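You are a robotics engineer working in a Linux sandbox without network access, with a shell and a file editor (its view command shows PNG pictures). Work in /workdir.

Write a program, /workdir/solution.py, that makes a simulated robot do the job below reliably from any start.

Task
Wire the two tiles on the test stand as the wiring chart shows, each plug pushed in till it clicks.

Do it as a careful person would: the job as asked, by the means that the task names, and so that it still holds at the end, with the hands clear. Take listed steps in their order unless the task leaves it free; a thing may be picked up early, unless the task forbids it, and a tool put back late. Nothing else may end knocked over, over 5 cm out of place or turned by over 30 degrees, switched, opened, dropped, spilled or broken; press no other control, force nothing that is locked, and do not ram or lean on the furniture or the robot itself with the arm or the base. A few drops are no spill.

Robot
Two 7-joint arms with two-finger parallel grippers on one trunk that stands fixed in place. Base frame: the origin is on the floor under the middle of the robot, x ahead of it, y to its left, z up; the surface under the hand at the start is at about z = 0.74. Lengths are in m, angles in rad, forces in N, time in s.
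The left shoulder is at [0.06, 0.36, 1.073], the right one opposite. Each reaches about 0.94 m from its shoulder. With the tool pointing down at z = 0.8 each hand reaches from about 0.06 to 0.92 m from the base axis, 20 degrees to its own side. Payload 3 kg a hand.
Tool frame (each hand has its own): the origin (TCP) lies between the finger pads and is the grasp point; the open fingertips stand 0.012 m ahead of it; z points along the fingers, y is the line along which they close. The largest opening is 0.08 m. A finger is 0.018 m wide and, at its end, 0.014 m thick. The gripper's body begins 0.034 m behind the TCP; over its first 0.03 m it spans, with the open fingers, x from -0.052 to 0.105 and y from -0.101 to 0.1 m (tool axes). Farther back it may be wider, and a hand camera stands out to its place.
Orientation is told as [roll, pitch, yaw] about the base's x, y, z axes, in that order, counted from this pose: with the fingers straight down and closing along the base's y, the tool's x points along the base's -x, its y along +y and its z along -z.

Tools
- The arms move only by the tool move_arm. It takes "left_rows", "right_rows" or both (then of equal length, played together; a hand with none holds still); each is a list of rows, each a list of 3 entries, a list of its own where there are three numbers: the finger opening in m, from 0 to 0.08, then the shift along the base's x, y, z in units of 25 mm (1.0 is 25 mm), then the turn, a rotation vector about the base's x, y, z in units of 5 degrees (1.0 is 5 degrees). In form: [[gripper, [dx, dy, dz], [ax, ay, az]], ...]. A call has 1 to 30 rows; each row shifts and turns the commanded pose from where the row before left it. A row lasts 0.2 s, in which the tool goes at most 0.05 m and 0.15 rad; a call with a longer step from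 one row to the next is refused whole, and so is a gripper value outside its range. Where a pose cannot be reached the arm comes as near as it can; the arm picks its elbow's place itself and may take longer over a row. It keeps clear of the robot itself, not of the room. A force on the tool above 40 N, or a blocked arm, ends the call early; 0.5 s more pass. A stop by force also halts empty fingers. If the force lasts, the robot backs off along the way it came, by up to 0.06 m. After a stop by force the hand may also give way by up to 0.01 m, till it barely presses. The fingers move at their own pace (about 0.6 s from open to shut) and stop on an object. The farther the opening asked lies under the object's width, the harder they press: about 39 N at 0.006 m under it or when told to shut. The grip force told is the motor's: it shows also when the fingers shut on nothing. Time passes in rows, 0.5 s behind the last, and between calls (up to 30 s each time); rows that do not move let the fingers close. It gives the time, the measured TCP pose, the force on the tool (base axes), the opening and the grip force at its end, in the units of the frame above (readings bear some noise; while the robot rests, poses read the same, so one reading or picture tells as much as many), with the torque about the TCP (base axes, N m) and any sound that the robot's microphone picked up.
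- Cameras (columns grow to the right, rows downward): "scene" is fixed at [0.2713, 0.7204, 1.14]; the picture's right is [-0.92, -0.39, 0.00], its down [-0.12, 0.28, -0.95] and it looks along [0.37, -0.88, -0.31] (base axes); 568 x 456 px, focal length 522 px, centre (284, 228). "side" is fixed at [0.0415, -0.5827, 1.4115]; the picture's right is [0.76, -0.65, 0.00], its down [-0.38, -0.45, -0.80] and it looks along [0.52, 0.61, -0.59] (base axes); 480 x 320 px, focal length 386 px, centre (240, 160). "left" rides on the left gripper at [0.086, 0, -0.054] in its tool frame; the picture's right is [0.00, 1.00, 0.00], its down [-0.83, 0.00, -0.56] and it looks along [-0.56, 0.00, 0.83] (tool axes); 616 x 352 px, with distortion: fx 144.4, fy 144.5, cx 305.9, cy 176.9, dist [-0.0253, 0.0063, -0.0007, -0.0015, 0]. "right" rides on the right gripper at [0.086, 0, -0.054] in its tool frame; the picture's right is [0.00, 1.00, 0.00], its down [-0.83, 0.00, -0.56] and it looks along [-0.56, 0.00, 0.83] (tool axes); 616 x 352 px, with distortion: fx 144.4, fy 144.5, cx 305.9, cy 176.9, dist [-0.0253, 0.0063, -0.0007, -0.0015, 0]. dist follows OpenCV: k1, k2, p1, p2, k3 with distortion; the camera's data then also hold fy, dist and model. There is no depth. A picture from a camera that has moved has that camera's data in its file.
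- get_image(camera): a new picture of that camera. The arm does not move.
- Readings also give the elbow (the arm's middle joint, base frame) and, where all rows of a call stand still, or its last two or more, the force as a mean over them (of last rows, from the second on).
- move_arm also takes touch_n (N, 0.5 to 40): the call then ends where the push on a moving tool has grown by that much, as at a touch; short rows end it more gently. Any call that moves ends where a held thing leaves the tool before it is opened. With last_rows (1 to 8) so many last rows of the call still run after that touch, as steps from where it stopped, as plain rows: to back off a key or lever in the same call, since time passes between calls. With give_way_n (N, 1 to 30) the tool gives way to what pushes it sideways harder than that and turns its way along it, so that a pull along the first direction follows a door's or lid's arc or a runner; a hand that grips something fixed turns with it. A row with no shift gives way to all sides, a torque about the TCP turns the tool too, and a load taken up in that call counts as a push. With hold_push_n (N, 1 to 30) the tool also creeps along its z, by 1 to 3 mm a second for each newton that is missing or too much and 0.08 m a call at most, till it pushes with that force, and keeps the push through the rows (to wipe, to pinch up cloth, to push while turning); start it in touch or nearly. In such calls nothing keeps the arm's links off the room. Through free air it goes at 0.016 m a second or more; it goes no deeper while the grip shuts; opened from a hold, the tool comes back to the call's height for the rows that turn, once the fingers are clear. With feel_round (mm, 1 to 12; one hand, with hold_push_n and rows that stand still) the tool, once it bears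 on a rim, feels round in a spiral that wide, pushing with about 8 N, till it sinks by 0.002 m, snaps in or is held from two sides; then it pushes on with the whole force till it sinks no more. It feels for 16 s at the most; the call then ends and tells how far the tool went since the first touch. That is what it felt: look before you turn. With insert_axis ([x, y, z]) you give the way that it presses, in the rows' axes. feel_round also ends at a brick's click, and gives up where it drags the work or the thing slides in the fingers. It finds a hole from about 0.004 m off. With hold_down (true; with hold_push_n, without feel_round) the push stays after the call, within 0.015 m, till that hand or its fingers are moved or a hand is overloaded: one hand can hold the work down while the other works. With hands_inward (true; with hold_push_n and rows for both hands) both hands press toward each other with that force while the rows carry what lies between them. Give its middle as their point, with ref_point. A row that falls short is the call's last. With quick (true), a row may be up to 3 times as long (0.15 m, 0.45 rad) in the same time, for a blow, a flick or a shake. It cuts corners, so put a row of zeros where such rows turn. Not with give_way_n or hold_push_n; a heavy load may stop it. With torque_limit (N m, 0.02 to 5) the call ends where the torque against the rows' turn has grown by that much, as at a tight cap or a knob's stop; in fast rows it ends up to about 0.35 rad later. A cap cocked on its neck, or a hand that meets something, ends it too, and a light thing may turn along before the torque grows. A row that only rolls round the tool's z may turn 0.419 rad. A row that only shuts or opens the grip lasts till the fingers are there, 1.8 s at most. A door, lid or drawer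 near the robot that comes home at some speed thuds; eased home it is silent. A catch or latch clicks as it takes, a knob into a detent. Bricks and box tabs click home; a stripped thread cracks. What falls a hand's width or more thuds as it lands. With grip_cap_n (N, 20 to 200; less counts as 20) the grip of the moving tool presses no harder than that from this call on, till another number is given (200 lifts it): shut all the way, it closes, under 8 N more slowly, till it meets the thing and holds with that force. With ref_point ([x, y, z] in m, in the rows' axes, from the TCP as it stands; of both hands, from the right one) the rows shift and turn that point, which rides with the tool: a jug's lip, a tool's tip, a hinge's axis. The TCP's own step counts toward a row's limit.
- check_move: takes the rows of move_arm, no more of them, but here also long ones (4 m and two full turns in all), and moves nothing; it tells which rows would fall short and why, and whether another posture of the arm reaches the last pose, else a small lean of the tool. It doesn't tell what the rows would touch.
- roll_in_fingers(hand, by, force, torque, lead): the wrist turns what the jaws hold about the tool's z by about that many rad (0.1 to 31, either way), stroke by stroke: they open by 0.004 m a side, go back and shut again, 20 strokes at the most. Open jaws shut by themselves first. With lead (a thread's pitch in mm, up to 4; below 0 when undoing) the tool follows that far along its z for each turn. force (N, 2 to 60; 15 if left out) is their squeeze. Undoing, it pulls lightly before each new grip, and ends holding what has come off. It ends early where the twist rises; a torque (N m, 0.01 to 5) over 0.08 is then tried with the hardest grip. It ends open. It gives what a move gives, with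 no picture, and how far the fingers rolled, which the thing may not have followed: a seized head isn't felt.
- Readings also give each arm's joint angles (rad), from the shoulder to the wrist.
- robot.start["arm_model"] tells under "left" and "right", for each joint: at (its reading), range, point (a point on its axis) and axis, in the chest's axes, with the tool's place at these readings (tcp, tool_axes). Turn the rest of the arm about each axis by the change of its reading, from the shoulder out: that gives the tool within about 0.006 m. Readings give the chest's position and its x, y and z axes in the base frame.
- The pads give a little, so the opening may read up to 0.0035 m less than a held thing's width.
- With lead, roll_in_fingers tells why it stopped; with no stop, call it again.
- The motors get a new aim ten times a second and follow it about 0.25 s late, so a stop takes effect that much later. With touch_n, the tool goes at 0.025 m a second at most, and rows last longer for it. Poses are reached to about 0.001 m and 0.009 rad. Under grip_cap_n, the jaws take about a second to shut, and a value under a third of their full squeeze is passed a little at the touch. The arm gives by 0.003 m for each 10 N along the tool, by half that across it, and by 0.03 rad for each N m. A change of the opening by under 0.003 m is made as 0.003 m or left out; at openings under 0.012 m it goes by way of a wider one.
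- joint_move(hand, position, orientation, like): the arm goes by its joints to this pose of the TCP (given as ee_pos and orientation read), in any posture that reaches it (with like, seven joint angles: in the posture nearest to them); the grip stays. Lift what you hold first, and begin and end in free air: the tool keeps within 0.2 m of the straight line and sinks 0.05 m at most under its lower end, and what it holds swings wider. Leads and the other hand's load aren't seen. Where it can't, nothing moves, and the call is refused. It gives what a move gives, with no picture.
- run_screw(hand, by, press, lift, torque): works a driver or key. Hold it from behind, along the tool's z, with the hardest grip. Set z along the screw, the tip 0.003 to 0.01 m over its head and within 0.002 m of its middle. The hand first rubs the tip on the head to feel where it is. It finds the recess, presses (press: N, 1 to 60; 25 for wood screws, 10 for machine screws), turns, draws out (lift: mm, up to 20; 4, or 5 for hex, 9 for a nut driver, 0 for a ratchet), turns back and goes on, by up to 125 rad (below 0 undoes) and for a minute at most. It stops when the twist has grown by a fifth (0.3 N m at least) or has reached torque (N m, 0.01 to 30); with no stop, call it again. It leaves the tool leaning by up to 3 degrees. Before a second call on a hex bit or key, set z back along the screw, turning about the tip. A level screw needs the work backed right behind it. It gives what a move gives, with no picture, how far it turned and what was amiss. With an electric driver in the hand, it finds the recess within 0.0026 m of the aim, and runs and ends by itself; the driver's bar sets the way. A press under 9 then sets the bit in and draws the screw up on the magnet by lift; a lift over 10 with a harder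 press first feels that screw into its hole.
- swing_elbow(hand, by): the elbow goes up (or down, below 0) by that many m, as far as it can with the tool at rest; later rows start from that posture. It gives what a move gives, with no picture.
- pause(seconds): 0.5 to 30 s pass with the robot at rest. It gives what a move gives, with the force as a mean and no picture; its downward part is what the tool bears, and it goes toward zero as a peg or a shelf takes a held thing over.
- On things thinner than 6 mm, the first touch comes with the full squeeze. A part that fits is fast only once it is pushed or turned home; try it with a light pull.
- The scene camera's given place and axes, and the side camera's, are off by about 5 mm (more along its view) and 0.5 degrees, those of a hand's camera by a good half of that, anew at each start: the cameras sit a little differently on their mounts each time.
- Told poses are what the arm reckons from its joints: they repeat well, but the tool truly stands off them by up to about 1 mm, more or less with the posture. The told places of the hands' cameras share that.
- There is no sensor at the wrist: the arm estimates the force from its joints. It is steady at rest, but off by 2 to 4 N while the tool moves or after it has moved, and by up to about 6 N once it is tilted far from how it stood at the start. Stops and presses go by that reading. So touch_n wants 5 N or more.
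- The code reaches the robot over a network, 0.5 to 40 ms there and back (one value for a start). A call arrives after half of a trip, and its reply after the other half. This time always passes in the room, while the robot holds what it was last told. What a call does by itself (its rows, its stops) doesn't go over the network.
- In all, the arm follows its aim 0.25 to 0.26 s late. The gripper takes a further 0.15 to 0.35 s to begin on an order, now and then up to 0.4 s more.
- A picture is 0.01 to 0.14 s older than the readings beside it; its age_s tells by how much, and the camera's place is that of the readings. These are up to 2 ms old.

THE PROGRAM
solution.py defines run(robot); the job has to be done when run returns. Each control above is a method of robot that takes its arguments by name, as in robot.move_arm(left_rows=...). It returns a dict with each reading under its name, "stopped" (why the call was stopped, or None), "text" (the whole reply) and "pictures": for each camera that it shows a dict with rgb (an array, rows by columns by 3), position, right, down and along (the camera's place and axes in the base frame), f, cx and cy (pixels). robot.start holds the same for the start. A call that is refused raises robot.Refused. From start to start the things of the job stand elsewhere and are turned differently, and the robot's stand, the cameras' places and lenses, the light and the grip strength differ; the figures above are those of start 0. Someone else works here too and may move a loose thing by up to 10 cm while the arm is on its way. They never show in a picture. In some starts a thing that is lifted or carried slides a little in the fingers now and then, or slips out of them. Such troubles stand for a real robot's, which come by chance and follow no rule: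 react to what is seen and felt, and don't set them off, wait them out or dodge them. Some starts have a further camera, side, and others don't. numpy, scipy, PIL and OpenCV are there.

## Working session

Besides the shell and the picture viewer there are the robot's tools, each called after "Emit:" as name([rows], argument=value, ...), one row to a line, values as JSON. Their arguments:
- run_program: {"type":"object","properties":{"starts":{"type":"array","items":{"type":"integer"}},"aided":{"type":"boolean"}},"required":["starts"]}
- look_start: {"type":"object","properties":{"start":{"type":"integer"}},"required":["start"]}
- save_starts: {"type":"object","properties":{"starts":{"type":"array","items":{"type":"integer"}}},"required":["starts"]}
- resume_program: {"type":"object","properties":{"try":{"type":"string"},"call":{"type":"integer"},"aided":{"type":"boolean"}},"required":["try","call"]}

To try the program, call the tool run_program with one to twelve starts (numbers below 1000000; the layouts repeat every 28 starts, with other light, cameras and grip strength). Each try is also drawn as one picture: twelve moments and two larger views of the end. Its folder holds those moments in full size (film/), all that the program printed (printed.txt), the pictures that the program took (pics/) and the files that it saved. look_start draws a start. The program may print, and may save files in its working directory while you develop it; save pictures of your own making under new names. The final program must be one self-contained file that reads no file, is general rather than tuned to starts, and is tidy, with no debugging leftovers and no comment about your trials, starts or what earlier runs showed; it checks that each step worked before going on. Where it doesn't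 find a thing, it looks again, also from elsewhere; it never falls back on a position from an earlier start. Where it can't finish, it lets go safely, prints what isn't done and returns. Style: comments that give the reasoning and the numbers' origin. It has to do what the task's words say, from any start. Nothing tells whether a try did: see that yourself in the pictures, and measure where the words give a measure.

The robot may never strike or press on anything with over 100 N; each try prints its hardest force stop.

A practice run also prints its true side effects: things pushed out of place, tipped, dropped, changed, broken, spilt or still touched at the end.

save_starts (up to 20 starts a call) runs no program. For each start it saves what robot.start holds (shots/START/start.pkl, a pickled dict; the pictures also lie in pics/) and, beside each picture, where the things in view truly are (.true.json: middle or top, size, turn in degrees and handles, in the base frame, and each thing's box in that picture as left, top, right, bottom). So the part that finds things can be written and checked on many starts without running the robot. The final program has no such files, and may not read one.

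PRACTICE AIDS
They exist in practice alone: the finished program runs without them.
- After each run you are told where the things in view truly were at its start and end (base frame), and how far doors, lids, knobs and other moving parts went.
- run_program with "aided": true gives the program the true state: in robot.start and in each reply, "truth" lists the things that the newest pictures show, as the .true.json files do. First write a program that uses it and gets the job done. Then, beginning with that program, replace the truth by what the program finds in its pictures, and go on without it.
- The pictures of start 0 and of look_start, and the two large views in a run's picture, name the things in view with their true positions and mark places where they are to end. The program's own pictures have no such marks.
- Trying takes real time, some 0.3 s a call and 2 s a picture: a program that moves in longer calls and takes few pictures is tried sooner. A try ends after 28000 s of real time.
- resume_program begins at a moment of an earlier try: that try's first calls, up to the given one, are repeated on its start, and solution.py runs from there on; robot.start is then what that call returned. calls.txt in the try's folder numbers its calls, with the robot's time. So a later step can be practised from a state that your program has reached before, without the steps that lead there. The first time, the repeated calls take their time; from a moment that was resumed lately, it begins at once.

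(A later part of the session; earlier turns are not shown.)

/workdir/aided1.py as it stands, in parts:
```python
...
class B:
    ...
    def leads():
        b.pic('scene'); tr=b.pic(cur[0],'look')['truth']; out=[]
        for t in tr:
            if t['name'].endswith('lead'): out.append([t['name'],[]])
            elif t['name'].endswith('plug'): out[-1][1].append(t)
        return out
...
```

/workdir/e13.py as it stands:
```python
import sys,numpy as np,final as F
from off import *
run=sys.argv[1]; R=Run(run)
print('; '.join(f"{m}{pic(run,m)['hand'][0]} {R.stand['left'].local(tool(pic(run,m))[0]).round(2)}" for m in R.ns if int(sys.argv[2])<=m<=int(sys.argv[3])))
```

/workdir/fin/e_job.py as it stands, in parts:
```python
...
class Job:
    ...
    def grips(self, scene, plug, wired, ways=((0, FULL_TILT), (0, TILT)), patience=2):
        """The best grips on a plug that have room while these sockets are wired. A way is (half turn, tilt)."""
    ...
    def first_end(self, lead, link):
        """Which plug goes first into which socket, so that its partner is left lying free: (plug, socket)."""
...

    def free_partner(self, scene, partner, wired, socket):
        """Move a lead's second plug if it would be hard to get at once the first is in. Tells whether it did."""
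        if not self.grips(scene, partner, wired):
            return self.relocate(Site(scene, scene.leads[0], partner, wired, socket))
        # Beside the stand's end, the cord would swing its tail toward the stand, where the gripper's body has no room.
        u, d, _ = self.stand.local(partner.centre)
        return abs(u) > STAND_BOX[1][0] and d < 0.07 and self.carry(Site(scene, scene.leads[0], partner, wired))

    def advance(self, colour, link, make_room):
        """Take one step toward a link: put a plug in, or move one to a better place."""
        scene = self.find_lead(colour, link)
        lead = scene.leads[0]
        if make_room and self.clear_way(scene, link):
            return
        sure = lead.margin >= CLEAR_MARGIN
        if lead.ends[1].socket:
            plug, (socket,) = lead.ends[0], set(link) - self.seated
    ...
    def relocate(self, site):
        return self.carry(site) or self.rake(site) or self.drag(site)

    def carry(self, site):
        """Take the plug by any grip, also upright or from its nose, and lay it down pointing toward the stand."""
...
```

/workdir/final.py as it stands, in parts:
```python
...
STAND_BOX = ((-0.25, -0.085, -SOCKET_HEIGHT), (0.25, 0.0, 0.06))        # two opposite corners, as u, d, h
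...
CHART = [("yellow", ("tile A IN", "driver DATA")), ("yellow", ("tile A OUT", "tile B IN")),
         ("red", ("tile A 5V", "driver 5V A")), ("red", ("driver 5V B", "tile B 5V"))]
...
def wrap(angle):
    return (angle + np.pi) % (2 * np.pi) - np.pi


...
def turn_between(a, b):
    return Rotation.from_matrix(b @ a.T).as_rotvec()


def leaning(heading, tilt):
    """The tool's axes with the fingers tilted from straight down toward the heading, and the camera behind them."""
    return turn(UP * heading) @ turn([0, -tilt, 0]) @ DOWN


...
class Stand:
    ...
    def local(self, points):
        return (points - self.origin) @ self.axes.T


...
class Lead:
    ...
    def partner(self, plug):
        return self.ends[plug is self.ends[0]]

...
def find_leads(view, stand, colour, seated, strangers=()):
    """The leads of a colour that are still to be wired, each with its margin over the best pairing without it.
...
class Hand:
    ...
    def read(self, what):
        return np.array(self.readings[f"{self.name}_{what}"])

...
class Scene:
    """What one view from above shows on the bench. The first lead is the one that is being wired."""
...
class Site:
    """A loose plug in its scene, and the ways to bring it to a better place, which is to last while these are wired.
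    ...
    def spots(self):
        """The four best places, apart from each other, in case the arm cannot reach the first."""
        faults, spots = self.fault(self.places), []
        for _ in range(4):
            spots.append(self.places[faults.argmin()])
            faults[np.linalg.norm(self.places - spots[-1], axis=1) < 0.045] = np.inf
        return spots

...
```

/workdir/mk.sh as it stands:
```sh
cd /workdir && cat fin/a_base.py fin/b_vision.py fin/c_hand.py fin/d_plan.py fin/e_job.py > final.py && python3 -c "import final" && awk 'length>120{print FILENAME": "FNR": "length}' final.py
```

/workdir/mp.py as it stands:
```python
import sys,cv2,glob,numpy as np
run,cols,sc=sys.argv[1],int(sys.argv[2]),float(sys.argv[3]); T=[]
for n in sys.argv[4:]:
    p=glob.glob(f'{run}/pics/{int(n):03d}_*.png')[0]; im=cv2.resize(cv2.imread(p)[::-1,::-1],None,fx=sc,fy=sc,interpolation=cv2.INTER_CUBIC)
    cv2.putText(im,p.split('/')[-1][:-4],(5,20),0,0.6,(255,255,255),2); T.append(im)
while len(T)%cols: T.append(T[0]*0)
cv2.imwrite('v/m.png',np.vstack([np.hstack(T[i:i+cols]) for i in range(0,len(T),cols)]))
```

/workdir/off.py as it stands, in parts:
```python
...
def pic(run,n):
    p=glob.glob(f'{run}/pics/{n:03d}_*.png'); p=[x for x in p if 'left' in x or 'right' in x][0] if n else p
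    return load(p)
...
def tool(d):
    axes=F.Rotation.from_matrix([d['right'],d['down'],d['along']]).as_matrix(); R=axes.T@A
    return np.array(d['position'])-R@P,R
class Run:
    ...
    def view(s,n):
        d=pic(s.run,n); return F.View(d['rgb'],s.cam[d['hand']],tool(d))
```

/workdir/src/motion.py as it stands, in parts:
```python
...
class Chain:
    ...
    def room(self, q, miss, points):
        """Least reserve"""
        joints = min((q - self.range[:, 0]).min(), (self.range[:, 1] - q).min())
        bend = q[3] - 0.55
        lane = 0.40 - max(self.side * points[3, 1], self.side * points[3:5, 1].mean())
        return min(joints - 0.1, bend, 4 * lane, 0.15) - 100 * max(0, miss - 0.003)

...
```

```bash
cd /workdir && export OMP_NUM_THREADS=1; python3 e13.py runs/040_start240 200 400; python3 e13.py runs/040_start228 190 330;  python3 e13.py runs/040_start235 110 230
```

```text
203r [0.06 0.08 0.  ]; 208r [0.12 0.05 0.06]; 238r [-0.    0.14  0.13]; 243l [0.16 0.1  0.08]; 247l [0.16 0.1  0.  ]; 253l [-0.07  0.05  0.06]; 283l [-0.18  0.13  0.13]; 287l [-0.29  0.02  0.08]; 290l [-0.29  0.02  0.01]; 300l [-0.18  0.13  0.13]; 304l [-0.34  0.01  0.08]; 308l [-0.34  0.01  0.  ]; 318l [-0.18  0.14  0.13]; 322l [-0.23  0.11  0.08]; 325l [-0.23  0.11  0.01]; 331l [-0.18  0.05  0.06]; 359l [-0.18  0.13  0.13]; 362l [-0.31  0.13  0.13]; 365l [-0.18  0.22  0.13]; 368l [-0.05  0.13  0.13]; 372l [-0.32  0.22  0.13]; 376l [-0.25  0.12  0.08]; 379l [-0.25  0.12  0.01]; 389l [-0.18  0.14  0.13]; 393l [-0.05  0.15  0.08]; 396l [-0.05  0.16  0.  ]
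198r [-0.    0.13  0.13]; 204l [-0.02  0.14  0.08]; 207l [-0.02  0.14  0.  ]; 213l [-0.07  0.05  0.06]; 243l [-0.18  0.13  0.13]; 247l [-0.38 -0.    0.08]; 251l [-0.38 -0.    0.  ]; 261l [-0.18  0.13  0.13]; 265l [-0.28  0.05  0.08]; 268l [-0.28  0.05  0.  ]; 274l [-0.18  0.05  0.06]; 282l [-0.18  0.13  0.13]; 286l [-0.17  0.15  0.08]; 289l [-0.17  0.15  0.  ]; 295l [-0.18  0.05  0.06]; 323l [-0.18  0.13  0.13]; 327l [-0.24  0.18  0.08]; 330l [-0.24  0.18  0.  ]
110l [-0.09  0.11  0.08]; 114l [-0.09  0.11  0.  ]; 120l [-0.2   0.05  0.06]; 153l [-0.    0.14  0.13]; 159r [0.13 0.11 0.08]; 163r [0.13 0.11 0.  ]; 173l [-0.    0.13  0.13]; 179r [0.13 0.1  0.08]; 182r [0.13 0.1  0.  ]; 188r [0.07 0.05 0.06]; 218l [-0.    0.14  0.13]; 222l [0.05 0.06 0.08]; 226l [0.05 0.06 0.  ]
```

```bash
cd /workdir && python3 mp.py runs/040_start240 3 0.75 283 290 300 308 318 325 359 379 389 && cp v/m.png v/m1.png && python3 mp.py runs/040_start228 3 0.75 243 251 261 274 282 323 && cp v/m.png v/m2.png && python3 mp.py runs/040_start235 2 1 153 159 163 173 && sed -n 160,175p runs/040_start235/calls.txt
```

```text
160 225.0 s get_image
161 225.8 s move_arm
162 227.9 s joint_move
163 229.8 s move_arm
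164 230.5 s move_arm
165 231.9 s move_arm
166 233.2 s move_arm
167 234.5 s move_arm
168 235.5 s move_arm
169 236.4 s move_arm
170 239.1 s move_arm
171 239.8 s move_arm
172 241.2 s move_arm
173 242.5 s move_arm
174 243.4 s move_arm
175 244.4 s move_arm
```

View /workdir/v/m1.png

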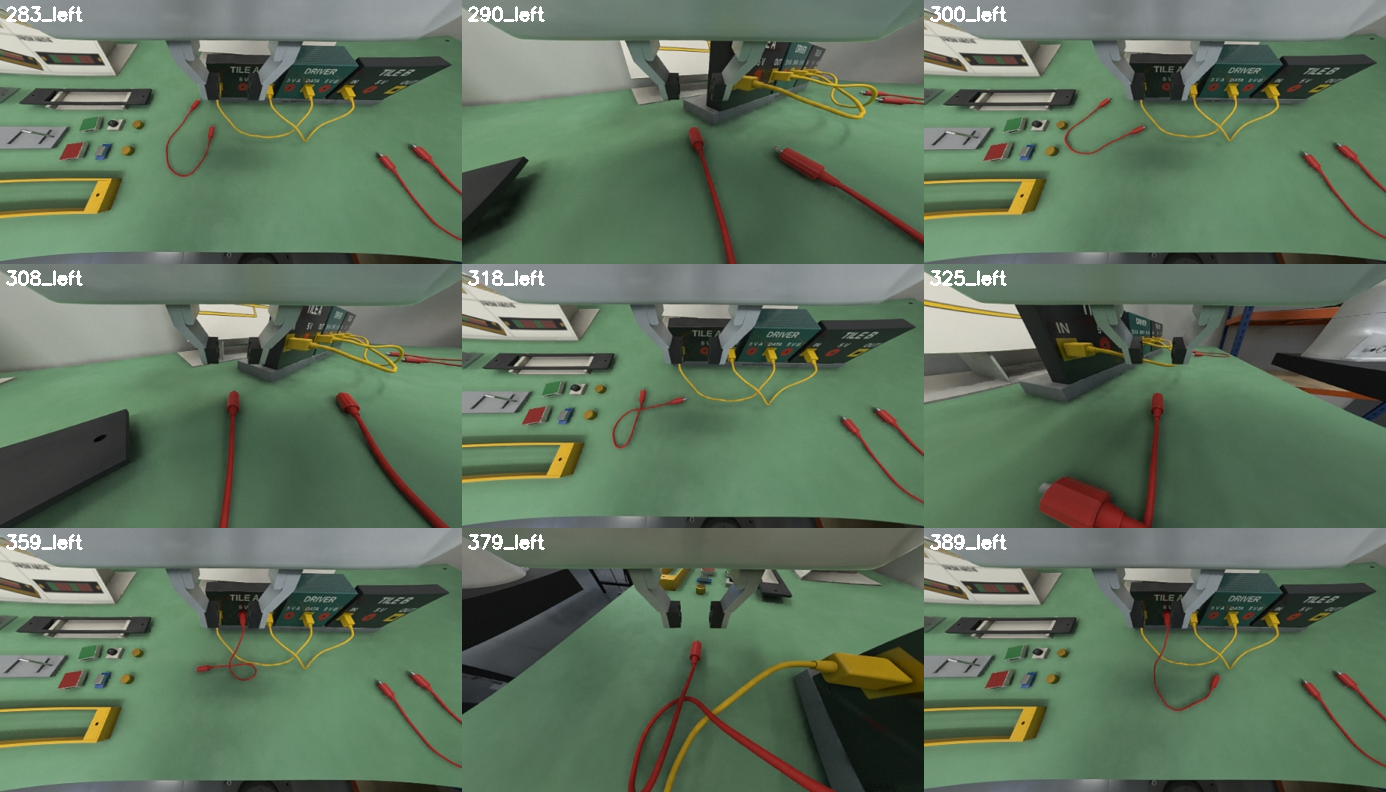

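View /workdir/v/m2.png

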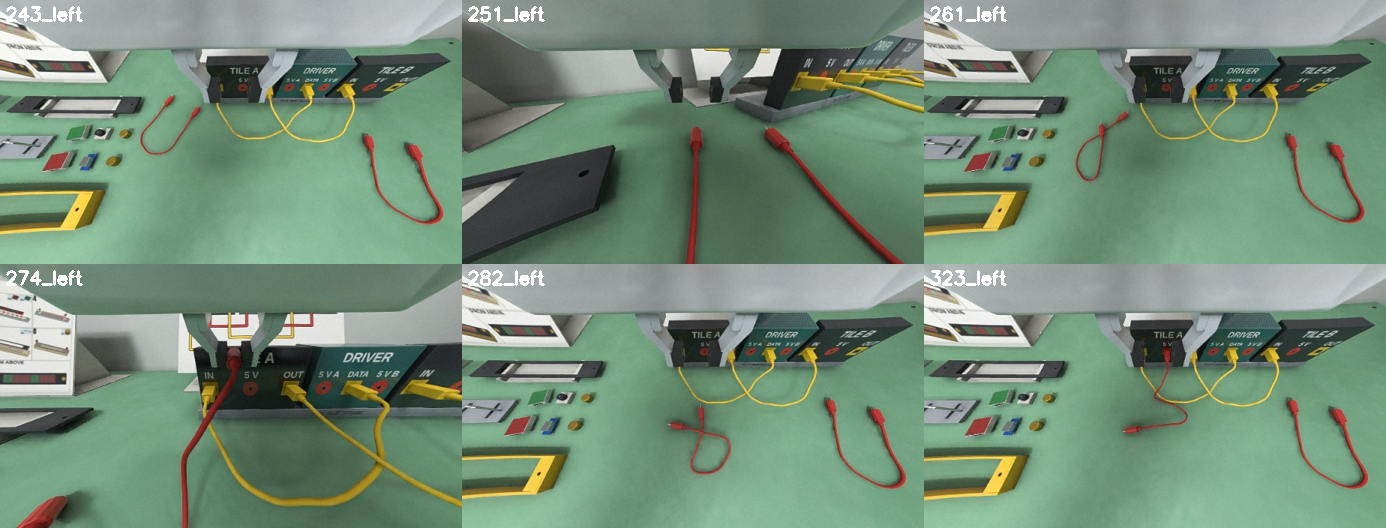

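View /workdir/v/m.png

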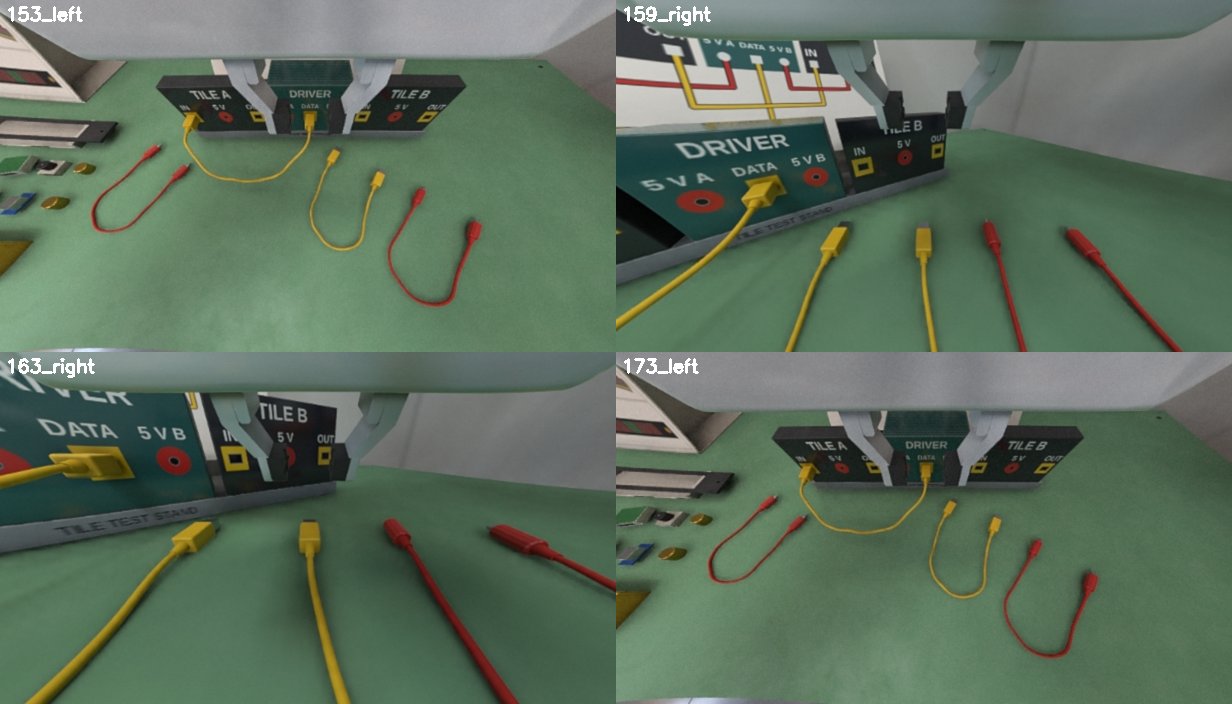

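```bash
cd /workdir && cat > e16.py <<'E'
import sys,numpy as np,final as F
from off import *
class J(F.Job):
    def __init__(s,st): s.stand=st; s.reached_for=[]
run=sys.argv[1]; R=Run(run); Y={s for c,l in F.CHART if c=='yellow' for s in l}
for n in map(int,sys.argv[2:]):
    st=R.stand[pic(run,n)['hand']]; v=R.view(n); j=J(st); link=F.CHART[2][1]
    L=F.find_leads(v,st,'red',Y); lead=min(L,key=j.across); sc=F.Scene(v,st,[lead]+[l for l in L if l is not lead]+F.find_leads(v,st,'yellow',Y))
    f=lambda p:f"{st.local(p.centre)[0]:+.2f} {st.local(p.centre)[1]:.2f} {np.degrees(F.wrap(p.heading-st.heading)):+4.0f}"
    e,so=j.first_end(lead,link); q=lead.partner(e)
    print(n,'first',f(e),so,'partner',f(q),len(j.grips(sc,q,Y|{so})))
    for s in(None,'driver 5V A'): print('  ',s,[st.local(x)[:2].round(2).tolist() for x in F.Site(sc,lead,q,Y|{so},s).spots()])
E
export OMP_NUM_THREADS=1; python3 e16.py runs/040_start240 283 300 318; python3 e16.py runs/040_start228 243 261; python3 e13.py runs/040_start235 250 330; python3 e13.py runs/040_start243 250 360
```

```text
283 first -0.24 0.10   -6 tile A 5V partner -0.29 0.01  -24 8
   None [[-0.31, 0.1], [-0.29, 0.15], [-0.19, 0.15], [-0.24, 0.16]]
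   driver 5V A [[-0.05, 0.16], [-0.1, 0.16], [-0.15, 0.16], [0.0, 0.17]]
300 first -0.23 0.09  -63 tile A 5V partner -0.34 0.00  -40 8
   None [[-0.33, 0.1], [-0.29, 0.13], [-0.33, 0.16], [-0.25, 0.16]]
   driver 5V A [[-0.05, 0.16], [-0.1, 0.16], [-0.15, 0.16], [0.0, 0.17]]
318 first -0.23 0.11  -73 tile A 5V partner -0.32 0.10   +2 8
   None [[-0.32, 0.1], [-0.29, 0.14], [-0.33, 0.17], [-0.25, 0.17]]
   driver 5V A [[-0.05, 0.16], [-0.1, 0.16], [-0.15, 0.16], [0.0, 0.17]]
243 first -0.29 0.03  -24 tile A 5V partner -0.38 -0.01  -24 8
   None [[-0.33, 0.1], [-0.28, 0.1], [-0.33, 0.15], [-0.28, 0.15]]
   driver 5V A [[-0.12, 0.16], [-0.07, 0.16], [-0.17, 0.15], [-0.22, 0.12]]
261 first -0.28 0.05  -42 tile A 5V partner -0.33 0.09  +14 8
   None [[-0.33, 0.1], [-0.29, 0.13], [-0.33, 0.16], [-0.24, 0.11]]
   driver 5V A [[-0.11, 0.16], [-0.06, 0.16], [-0.16, 0.15], [-0.21, 0.13]]
264l [-0.18  0.13  0.13]; 268l [-0.34  0.04  0.08]; 271l [-0.34  0.04  0.  ]; 281l [-0.18  0.13  0.13]; 285l [-0.26  0.09  0.08]; 289l [-0.26  0.09  0.  ]; 294l [-0.19  0.05  0.06]; 322l [-0.18  0.13  0.13]; 326l [-0.33  0.09  0.08]; 329l [-0.32  0.1   0.  ]
255l [-0.07  0.05  0.06]; 283l [-0.18  0.13  0.13]; 288l [-0.33  0.06  0.08]; 291l [-0.33  0.06  0.  ]; 301l [-0.18  0.13  0.13]; 305l [-0.24  0.1   0.08]; 308l [-0.24  0.1   0.  ]; 314l [-0.18  0.05  0.06]; 342l [-0.18  0.13  0.13]; 346l [-0.33  0.1   0.08]; 350l [-0.33  0.1   0.  ]; 355l [-0.07  0.05  0.06]
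```

```bash
cd /workdir && cp final.py old/final040.py && python3 - <<'E'
p='fin/e_job.py'; s=open(p).read()
old=s[s.index('    def free_partner'):s.index('    def advance(')]
new='''    def free_partner(self, scene, partner, wired, socket):
        """Move a lead's second plug if it would be hard to get at once the first is in. Tells whether it did."""
        site = Site(scene, scene.leads[0], partner, wired, socket)
        if not self.grips(scene, partner, wired):
            return self.relocate(site)
        # Beside the stand's end, the cord would swing its tail toward the stand, where the gripper's body has no room.
        u, d, _ = self.stand.local(partner.centre)
        return abs(u) > STAND_BOX[1][0] and d < 0.07 and self.carry(site)

'''
open(p,'w').write(s.replace(old,new))
E
sh mk.sh && cp final.py solution.py
```

```text
(no output)
```

Emit:
run_program(starts=[256,263,268,271])

```text
start 256: the program ran to its end; ended at 615 s after 404 calls; force stops 0; side effects: none; picture: runs/041_start256/film.png
truly, at the start (base frame, m): power lead middle [0.694, 0.325, 0.743]; power plug middle [0.8, 0.329, 0.747], turned -115.0 degrees; power plug middle [0.76, 0.242, 0.747], turned -115.0 degrees; data lead middle [0.622, 0.031, 0.743]; data plug middle [0.711, 0.071, 0.747], turned -83.0 degrees; data plug middle [0.722, -0.025, 0.747], turned -83.0 degrees; data lead middle [0.551, -0.069, 0.743]; data plug middle [0.649, -0.025, 0.747], turned -92.0 degrees; data plug middle [0.645, -0.121, 0.747], turned -92.0 degrees; power lead middle [0.571, -0.229, 0.743]; power plug middle [0.674, -0.205, 0.747], turned -104.0 degrees; power plug middle [0.652, -0.298, 0.747], turned -104.0 degrees; thumb nut middle [0.62, 0.418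, 0.747], turned -90.0 degrees; thumb nut middle [0.69, 0.418, 0.747], turned -90.0 degrees; buzzer middle [0.69, 0.48, 0.753], turned -90.0 degrees; controller card middle [0.618, 0.48, 0.747], turned -90.0 degrees
truly, at the end (base frame, m): power lead middle [0.689, 0.057, 0.791]; power plug middle [0.783, -0.004, 0.802], turned 91.0 degrees; power plug middle [0.781, 0.112, 0.802], turned 91.0 degrees; data lead middle [0.708, 0.068, 0.78]; data plug middle [0.782, 0.173, 0.802], turned -87.0 degrees; data plug middle [0.786, -0.048, 0.802], turned -91.0 degrees; data lead middle [0.702, -0.049, 0.784]; data plug middle [0.784, 0.049, 0.802], turned -88.0 degrees; data plug middle [0.787, -0.146, 0.802], turned -90.0 degrees; power lead middle [0.708, -0.139, 0.789]; power plug middle [0.785, -0.208, 0.802], turned -91.0 degrees; power plug middle [0.785, -0.092, 0.802], turned -89.0 degrees; thumb nut middle [0.62, 0.418, 0.747], turned -90.0 degrees; controller card middle [0.618, 0.48, 0.747], turned -90.0 degrees; sign surround middle [0.53, 0.585, 0.752], turned -90.0 degrees; red dot matrix block middle [0.618, 0.545, 0.747], turned -80.0 degrees
tile A 5V - driver 5V A: the plug sits askew in the fingers
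All four leads clicked home.

start 263: the program ran to its end; ended at 650 s after 453 calls; force stops 0; side effects: none; picture: runs/041_start263/film.png
truly, at the start (base frame, m): power lead middle [0.581, 0.353, 0.743]; power plug middle [0.687, 0.35, 0.747], turned -118.0 degrees; power plug middle [0.642, 0.266, 0.747], turned -118.0 degrees; data lead middle [0.519, 0.102, 0.743]; data plug middle [0.627, 0.101, 0.747], turned -117.0 degrees; data plug middle [0.583, 0.015, 0.747], turned -117.0 degrees; data lead middle [0.578, -0.045, 0.743]; data plug middle [0.69, -0.038, 0.747], turned -118.0 degrees; data plug middle [0.645, -0.123, 0.747], turned -118.0 degrees; power lead middle [0.509, -0.178, 0.743]; power plug middle [0.614, -0.194, 0.747], turned -126.0 degrees; power plug middle [0.558, -0.272, 0.747], turned -126.0 degrees; tile test stand middle [0.786, 0.014, 0.801], turned -87.0 degrees; thumb nut middle [0.57, 0.468, 0.747], turned -90.0 degrees; thumb nut middle [0.64, 0.468, 0.747], turned -90.0 degrees; controller card middle [0.568, 0.53, 0.747], turned -90.0 degrees
truly, at the end (base frame, m): power lead middle [0.632, 0.106, 0.789]; power plug middle [0.726, 0.056, 0.802], turned 93.0 degrees; power plug middle [0.721, 0.171, 0.802], turned 93.0 degrees; data lead middle [0.648, 0.119, 0.784]; data plug middle [0.72, 0.233, 0.802], turned -86.0 degrees; data plug middle [0.731, 0.012, 0.802], turned -90.0 degrees; data lead middle [0.647, 0.003, 0.785]; data plug middle [0.726, 0.109, 0.802], turned -86.0 degrees; data plug middle [0.736, -0.086, 0.802], turned -89.0 degrees; power lead middle [0.658, -0.079, 0.785]; power plug middle [0.737, -0.148, 0.802], turned -89.0 degrees; power plug middle [0.731, -0.033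, 0.802], turned -87.0 degrees; thumb nut middle [0.57, 0.468, 0.747], turned -90.0 degrees; controller card middle [0.568, 0.53, 0.747], turned -90.0 degrees; thumb nut middle [0.64, 0.468, 0.747], turned -90.0 degrees; buzzer middle [0.64, 0.53, 0.753], turned -90.0 degrees
All four leads clicked home.

start 268: the program ran to its end; ended at 686 s after 452 calls; force stops 0; side effects: none; picture: runs/041_start268/film.png
truly, at the start (base frame, m): power lead middle [0.651, 0.275, 0.743]; power plug middle [0.757, 0.275, 0.747], turned -117.0 degrees; power plug middle [0.714, 0.189, 0.747], turned -117.0 degrees; data lead middle [0.574, 0.004, 0.744]; data plug middle [0.656, 0.078, 0.747], turned -67.0 degrees; data plug middle [0.677, -0.013, 0.747], turned -73.0 degrees; data lead middle [0.592, -0.099, 0.743]; data plug middle [0.696, -0.082, 0.747], turned -107.0 degrees; data plug middle [0.671, -0.174, 0.747], turned -108.0 degrees; power lead middle [0.516, -0.261, 0.743]; power plug middle [0.596, -0.193, 0.747], turned -76.0 degrees; power plug middle [0.619, -0.286, 0.747], turned -76.0 degrees; tile test stand middle [0.81, -0.018, 0.801], turned -90.0 degrees; thumb nut middle [0.62, 0.418, 0.747], turned -90.0 degrees; thumb nut middle [0.69, 0.418, 0.747], turned -90.0 degrees
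truly, at the end (base frame, m): power lead middle [0.661, 0.085, 0.794]; power plug middle [0.754, 0.027, 0.802], turned 89.0 degrees; power plug middle [0.755, 0.142, 0.802], turned 90.0 degrees; data lead middle [0.677, 0.094, 0.784]; data plug middle [0.757, 0.204, 0.802], turned -89.0 degrees; data plug middle [0.755, -0.017, 0.802], turned -92.0 degrees; data lead middle [0.682, -0.014, 0.779]; data plug middle [0.754, -0.115, 0.802], turned -92.0 degrees; data plug middle [0.756, 0.08, 0.802], turned -89.0 degrees; power lead middle [0.677, -0.106, 0.787]; power plug middle [0.752, -0.177, 0.802], turned -91.0 degrees; power plug middle [0.752, -0.061, 0.802], turned -91.0 degrees; thumb nut middle [0.62, 0.418, 0.747], turned -90.0 degrees; controller card middle [0.618, 0.48, 0.747], turned -90.0 degrees; sign surround middle [0.53, 0.585, 0.752], turned -90.0 degrees; red dot matrix block middle [0.618, 0.545, 0.747], turned -80.0 degrees
All four leads clicked home.

start 271: the program ran to its end; ended at 596 s after 401 calls; force stops 0; side effects: none; picture: runs/041_start271/film.png
truly, at the start (base frame, m): power lead middle [0.571, 0.284, 0.743]; power plug middle [0.664, 0.335, 0.747], turned -88.0 degrees; power plug middle [0.668, 0.239, 0.747], turned -88.0 degrees; data lead middle [0.505, 0.09, 0.743]; data plug middle [0.612, 0.101, 0.747], turned -111.0 degrees; data plug middle [0.578, 0.011, 0.747], turned -111.0 degrees; data lead middle [0.581, -0.077, 0.743]; data plug middle [0.68, -0.035, 0.747], turned -93.0 degrees; data plug middle [0.674, -0.131, 0.747], turned -93.0 degrees; power lead middle [0.479, -0.178, 0.743]; power plug middle [0.582, -0.153, 0.747], turned -103.0 degrees; power plug middle [0.561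, -0.246, 0.747], turned -103.0 degrees; tile test stand middle [0.776, 0.009, 0.801], turned -88.0 degrees
truly, at the end (base frame, m): power lead middle [0.624, 0.103, 0.789]; power plug middle [0.718, 0.052, 0.802], turned 92.0 degrees; power plug middle [0.714, 0.167, 0.802], turned 92.0 degrees; data lead middle [0.639, 0.116, 0.784]; data plug middle [0.713, 0.229, 0.802], turned -86.0 degrees; data plug middle [0.721, 0.008, 0.802], turned -90.0 degrees; data lead middle [0.637, 0.004, 0.785]; data plug middle [0.718, 0.105, 0.802], turned -87.0 degrees; data plug middle [0.724, -0.09, 0.802], turned -89.0 degrees; power lead middle [0.647, -0.082, 0.785]; power plug middle [0.724, -0.152, 0.802], turned -90.0 degrees; power plug middle [0.72, -0.037, 0.802], turned -88.0 degrees; thumb nut middle [0.57, 0.468, 0.747], turned -90.0 degrees; controller card middle [0.568, 0.53, 0.747], turned -90.0 degrees; thumb nut middle [0.64, 0.468, 0.747], turned -90.0 degrees; buzzer middle [0.64, 0.53, 0.753], turned -90.0 degrees
All four leads clicked home.
```

```bash
cd /workdir && cat > ovs.py <<'E'
# montage of the overviews taken while a red lead is worked on (one row per run)
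import sys,cv2,glob,numpy as np,final as F
from off import *
side=sys.argv[1]; cols=int(sys.argv[2]); T=[]
for run in sys.argv[3:]:
    R=Run(run); st=R.stand['left']; row=[]; last=None; seq=''
    for n in R.ns:
        d=pic(run,n); t=tool(d); u,dd,h=st.local(t[0])
        ov=abs(h-0.13)<0.006 and np.linalg.norm(F.turn_between(t[1],F.leaning(st.heading,F.rad(-10))))<0.05
        if ov and abs(u-(-0.184 if side=='A' else 0.184))<0.01 and dd<0.15 and n>150:
            im=d['rgb'][::-1,::-1,::-1][60:330,130:490].copy(); cv2.putText(im,f'{run[-3:]}:{n}',(5,20),0,0.6,(255,255,255),2); row.append(im)
    while len(row)%cols: row.append(row[0]*0)
    T+=row
cv2.imwrite('v/m.png',np.vstack([np.hstack(T[i:i+cols]) for i in range(0,len(T),cols)]))
E
export OMP_NUM_THREADS=1; python3 ovs.py A 5 runs/041_start256 runs/041_start263 runs/041_start268 runs/041_start271
```

```text
(no output)
```

View /workdir/v/m.png

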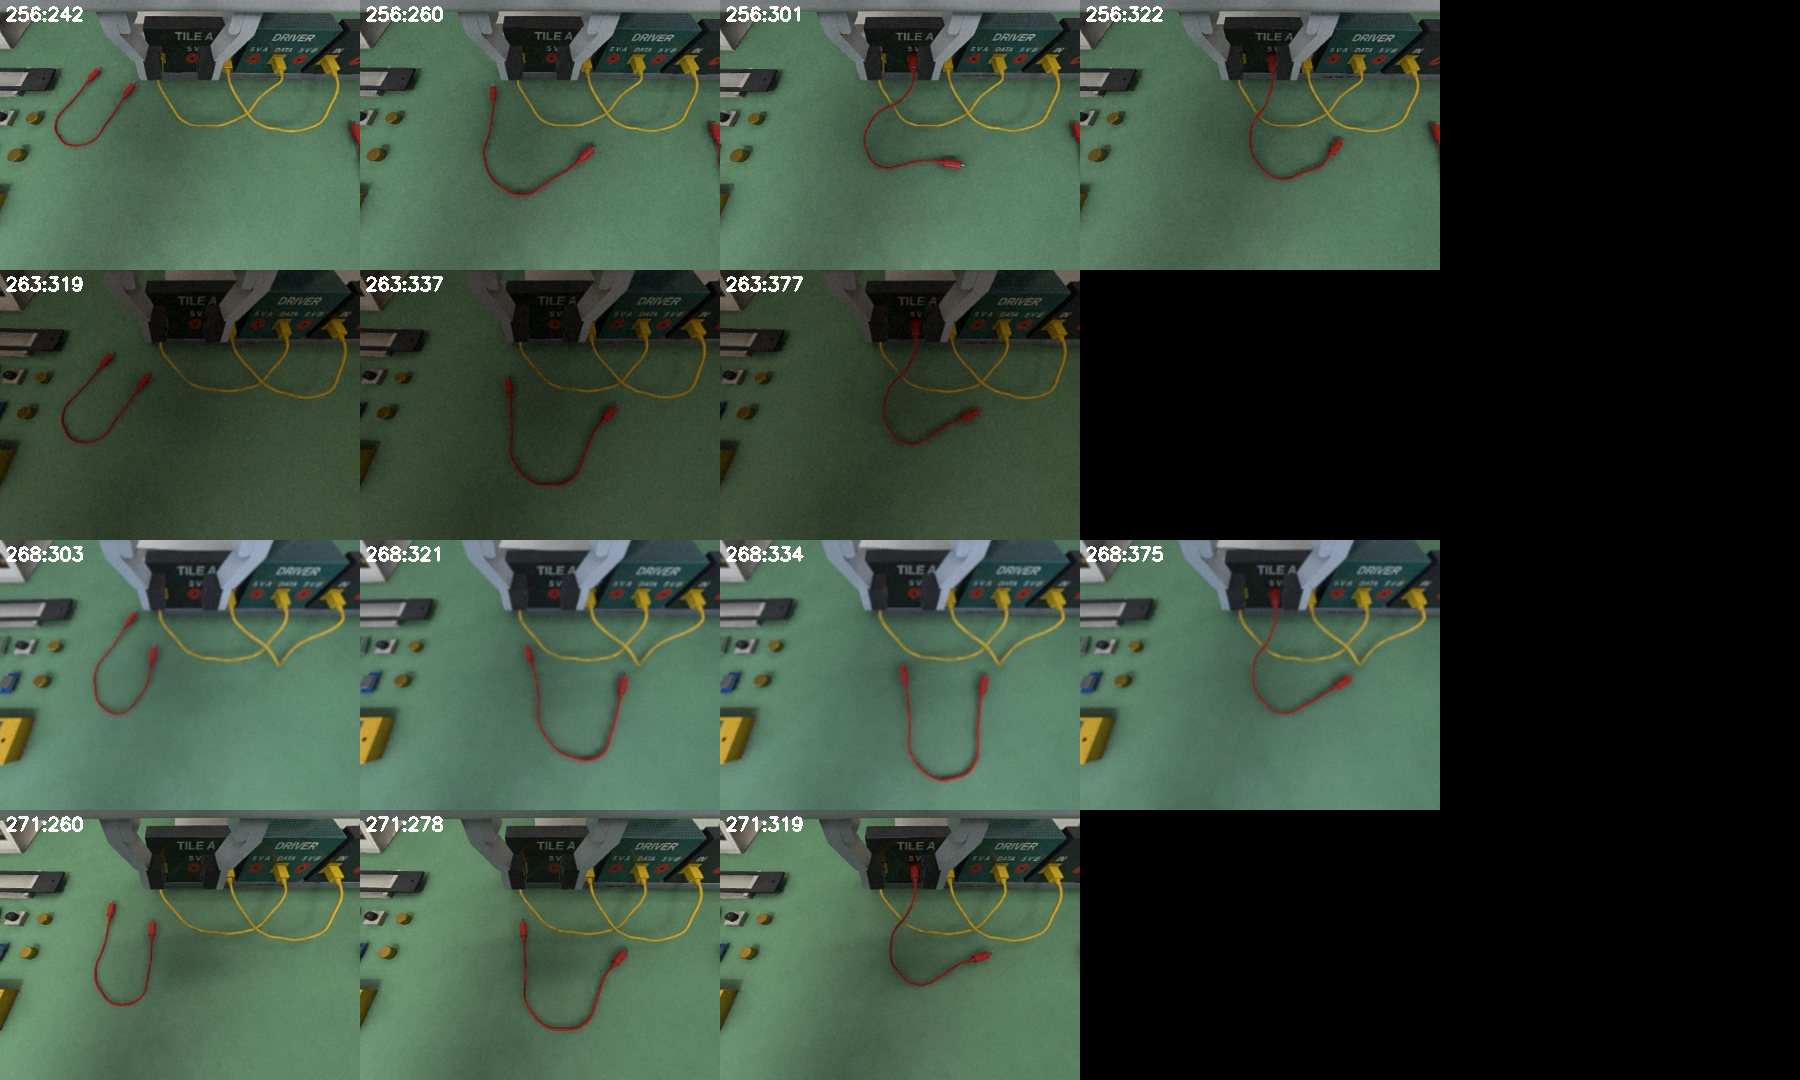

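```bash
cd /workdir && python3 - <<'E'
p='fin/e_job.py'; s=open(p).read()
old=s[s.index("        # Beside the stand's end, the cord would swing"):s.index('    def advance(')]
new='''        # Beside the stand's end the cord would swing it by about 45 degrees, and the gripper's body would then need
        # 0.07 m of room behind it. Bringing it to the front may turn the lead over, which only round plugs allow.
        u, d, _ = self.stand.local(partner.centre)
        return partner.colour == "red" and abs(u) > STAND_BOX[1][0] and d < 0.07 and self.carry(site)

'''
open(p,'w').write(s.replace(old,new))
E
sh mk.sh && cp final.py solution.py && cp final.py old/final042.py && diff old/final037.py solution.py; python3 -c "print([(n,n%28) for n in (280,281,282,285,290,293,294,272,275)])"
```

```text
1166a1167,1176
>     def free_partner(self, scene, partner, wired, socket):
>         """Move a lead's second plug if it would be hard to get at once the first is in. Tells whether it did."""
>         site = Site(scene, scene.leads[0], partner, wired, socket)
>         if not self.grips(scene, partner, wired):
>             return self.relocate(site)
>         # Beside the stand's end the cord would swing it by about 45 degrees, and the gripper's body would then need
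>         # 0.07 m of room behind it. Bringing it to the front may turn the lead over, which only round plugs allow.
>         u, d, _ = self.stand.local(partner.centre)
>         return partner.colour == "red" and abs(u) > STAND_BOX[1][0] and d < 0.07 and self.carry(site)
> 
1178,1181c1188,1190
<             partner, (second,), then = lead.partner(plug), set(link) - {socket}, self.seated | {socket}
<             if make_room and not self.grips(scene, partner, then):
<                 if self.relocate(Site(scene, lead, partner, then, second)):
<                     return
---
>             partner, (second,) = lead.partner(plug), set(link) - {socket}
>             if make_room and self.free_partner(scene, partner, self.seated | {socket}, second):
>                 return
[(280, 0), (281, 1), (282, 2), (285, 5), (290, 10), (293, 13), (294, 14), (272, 20), (275, 23)]
```

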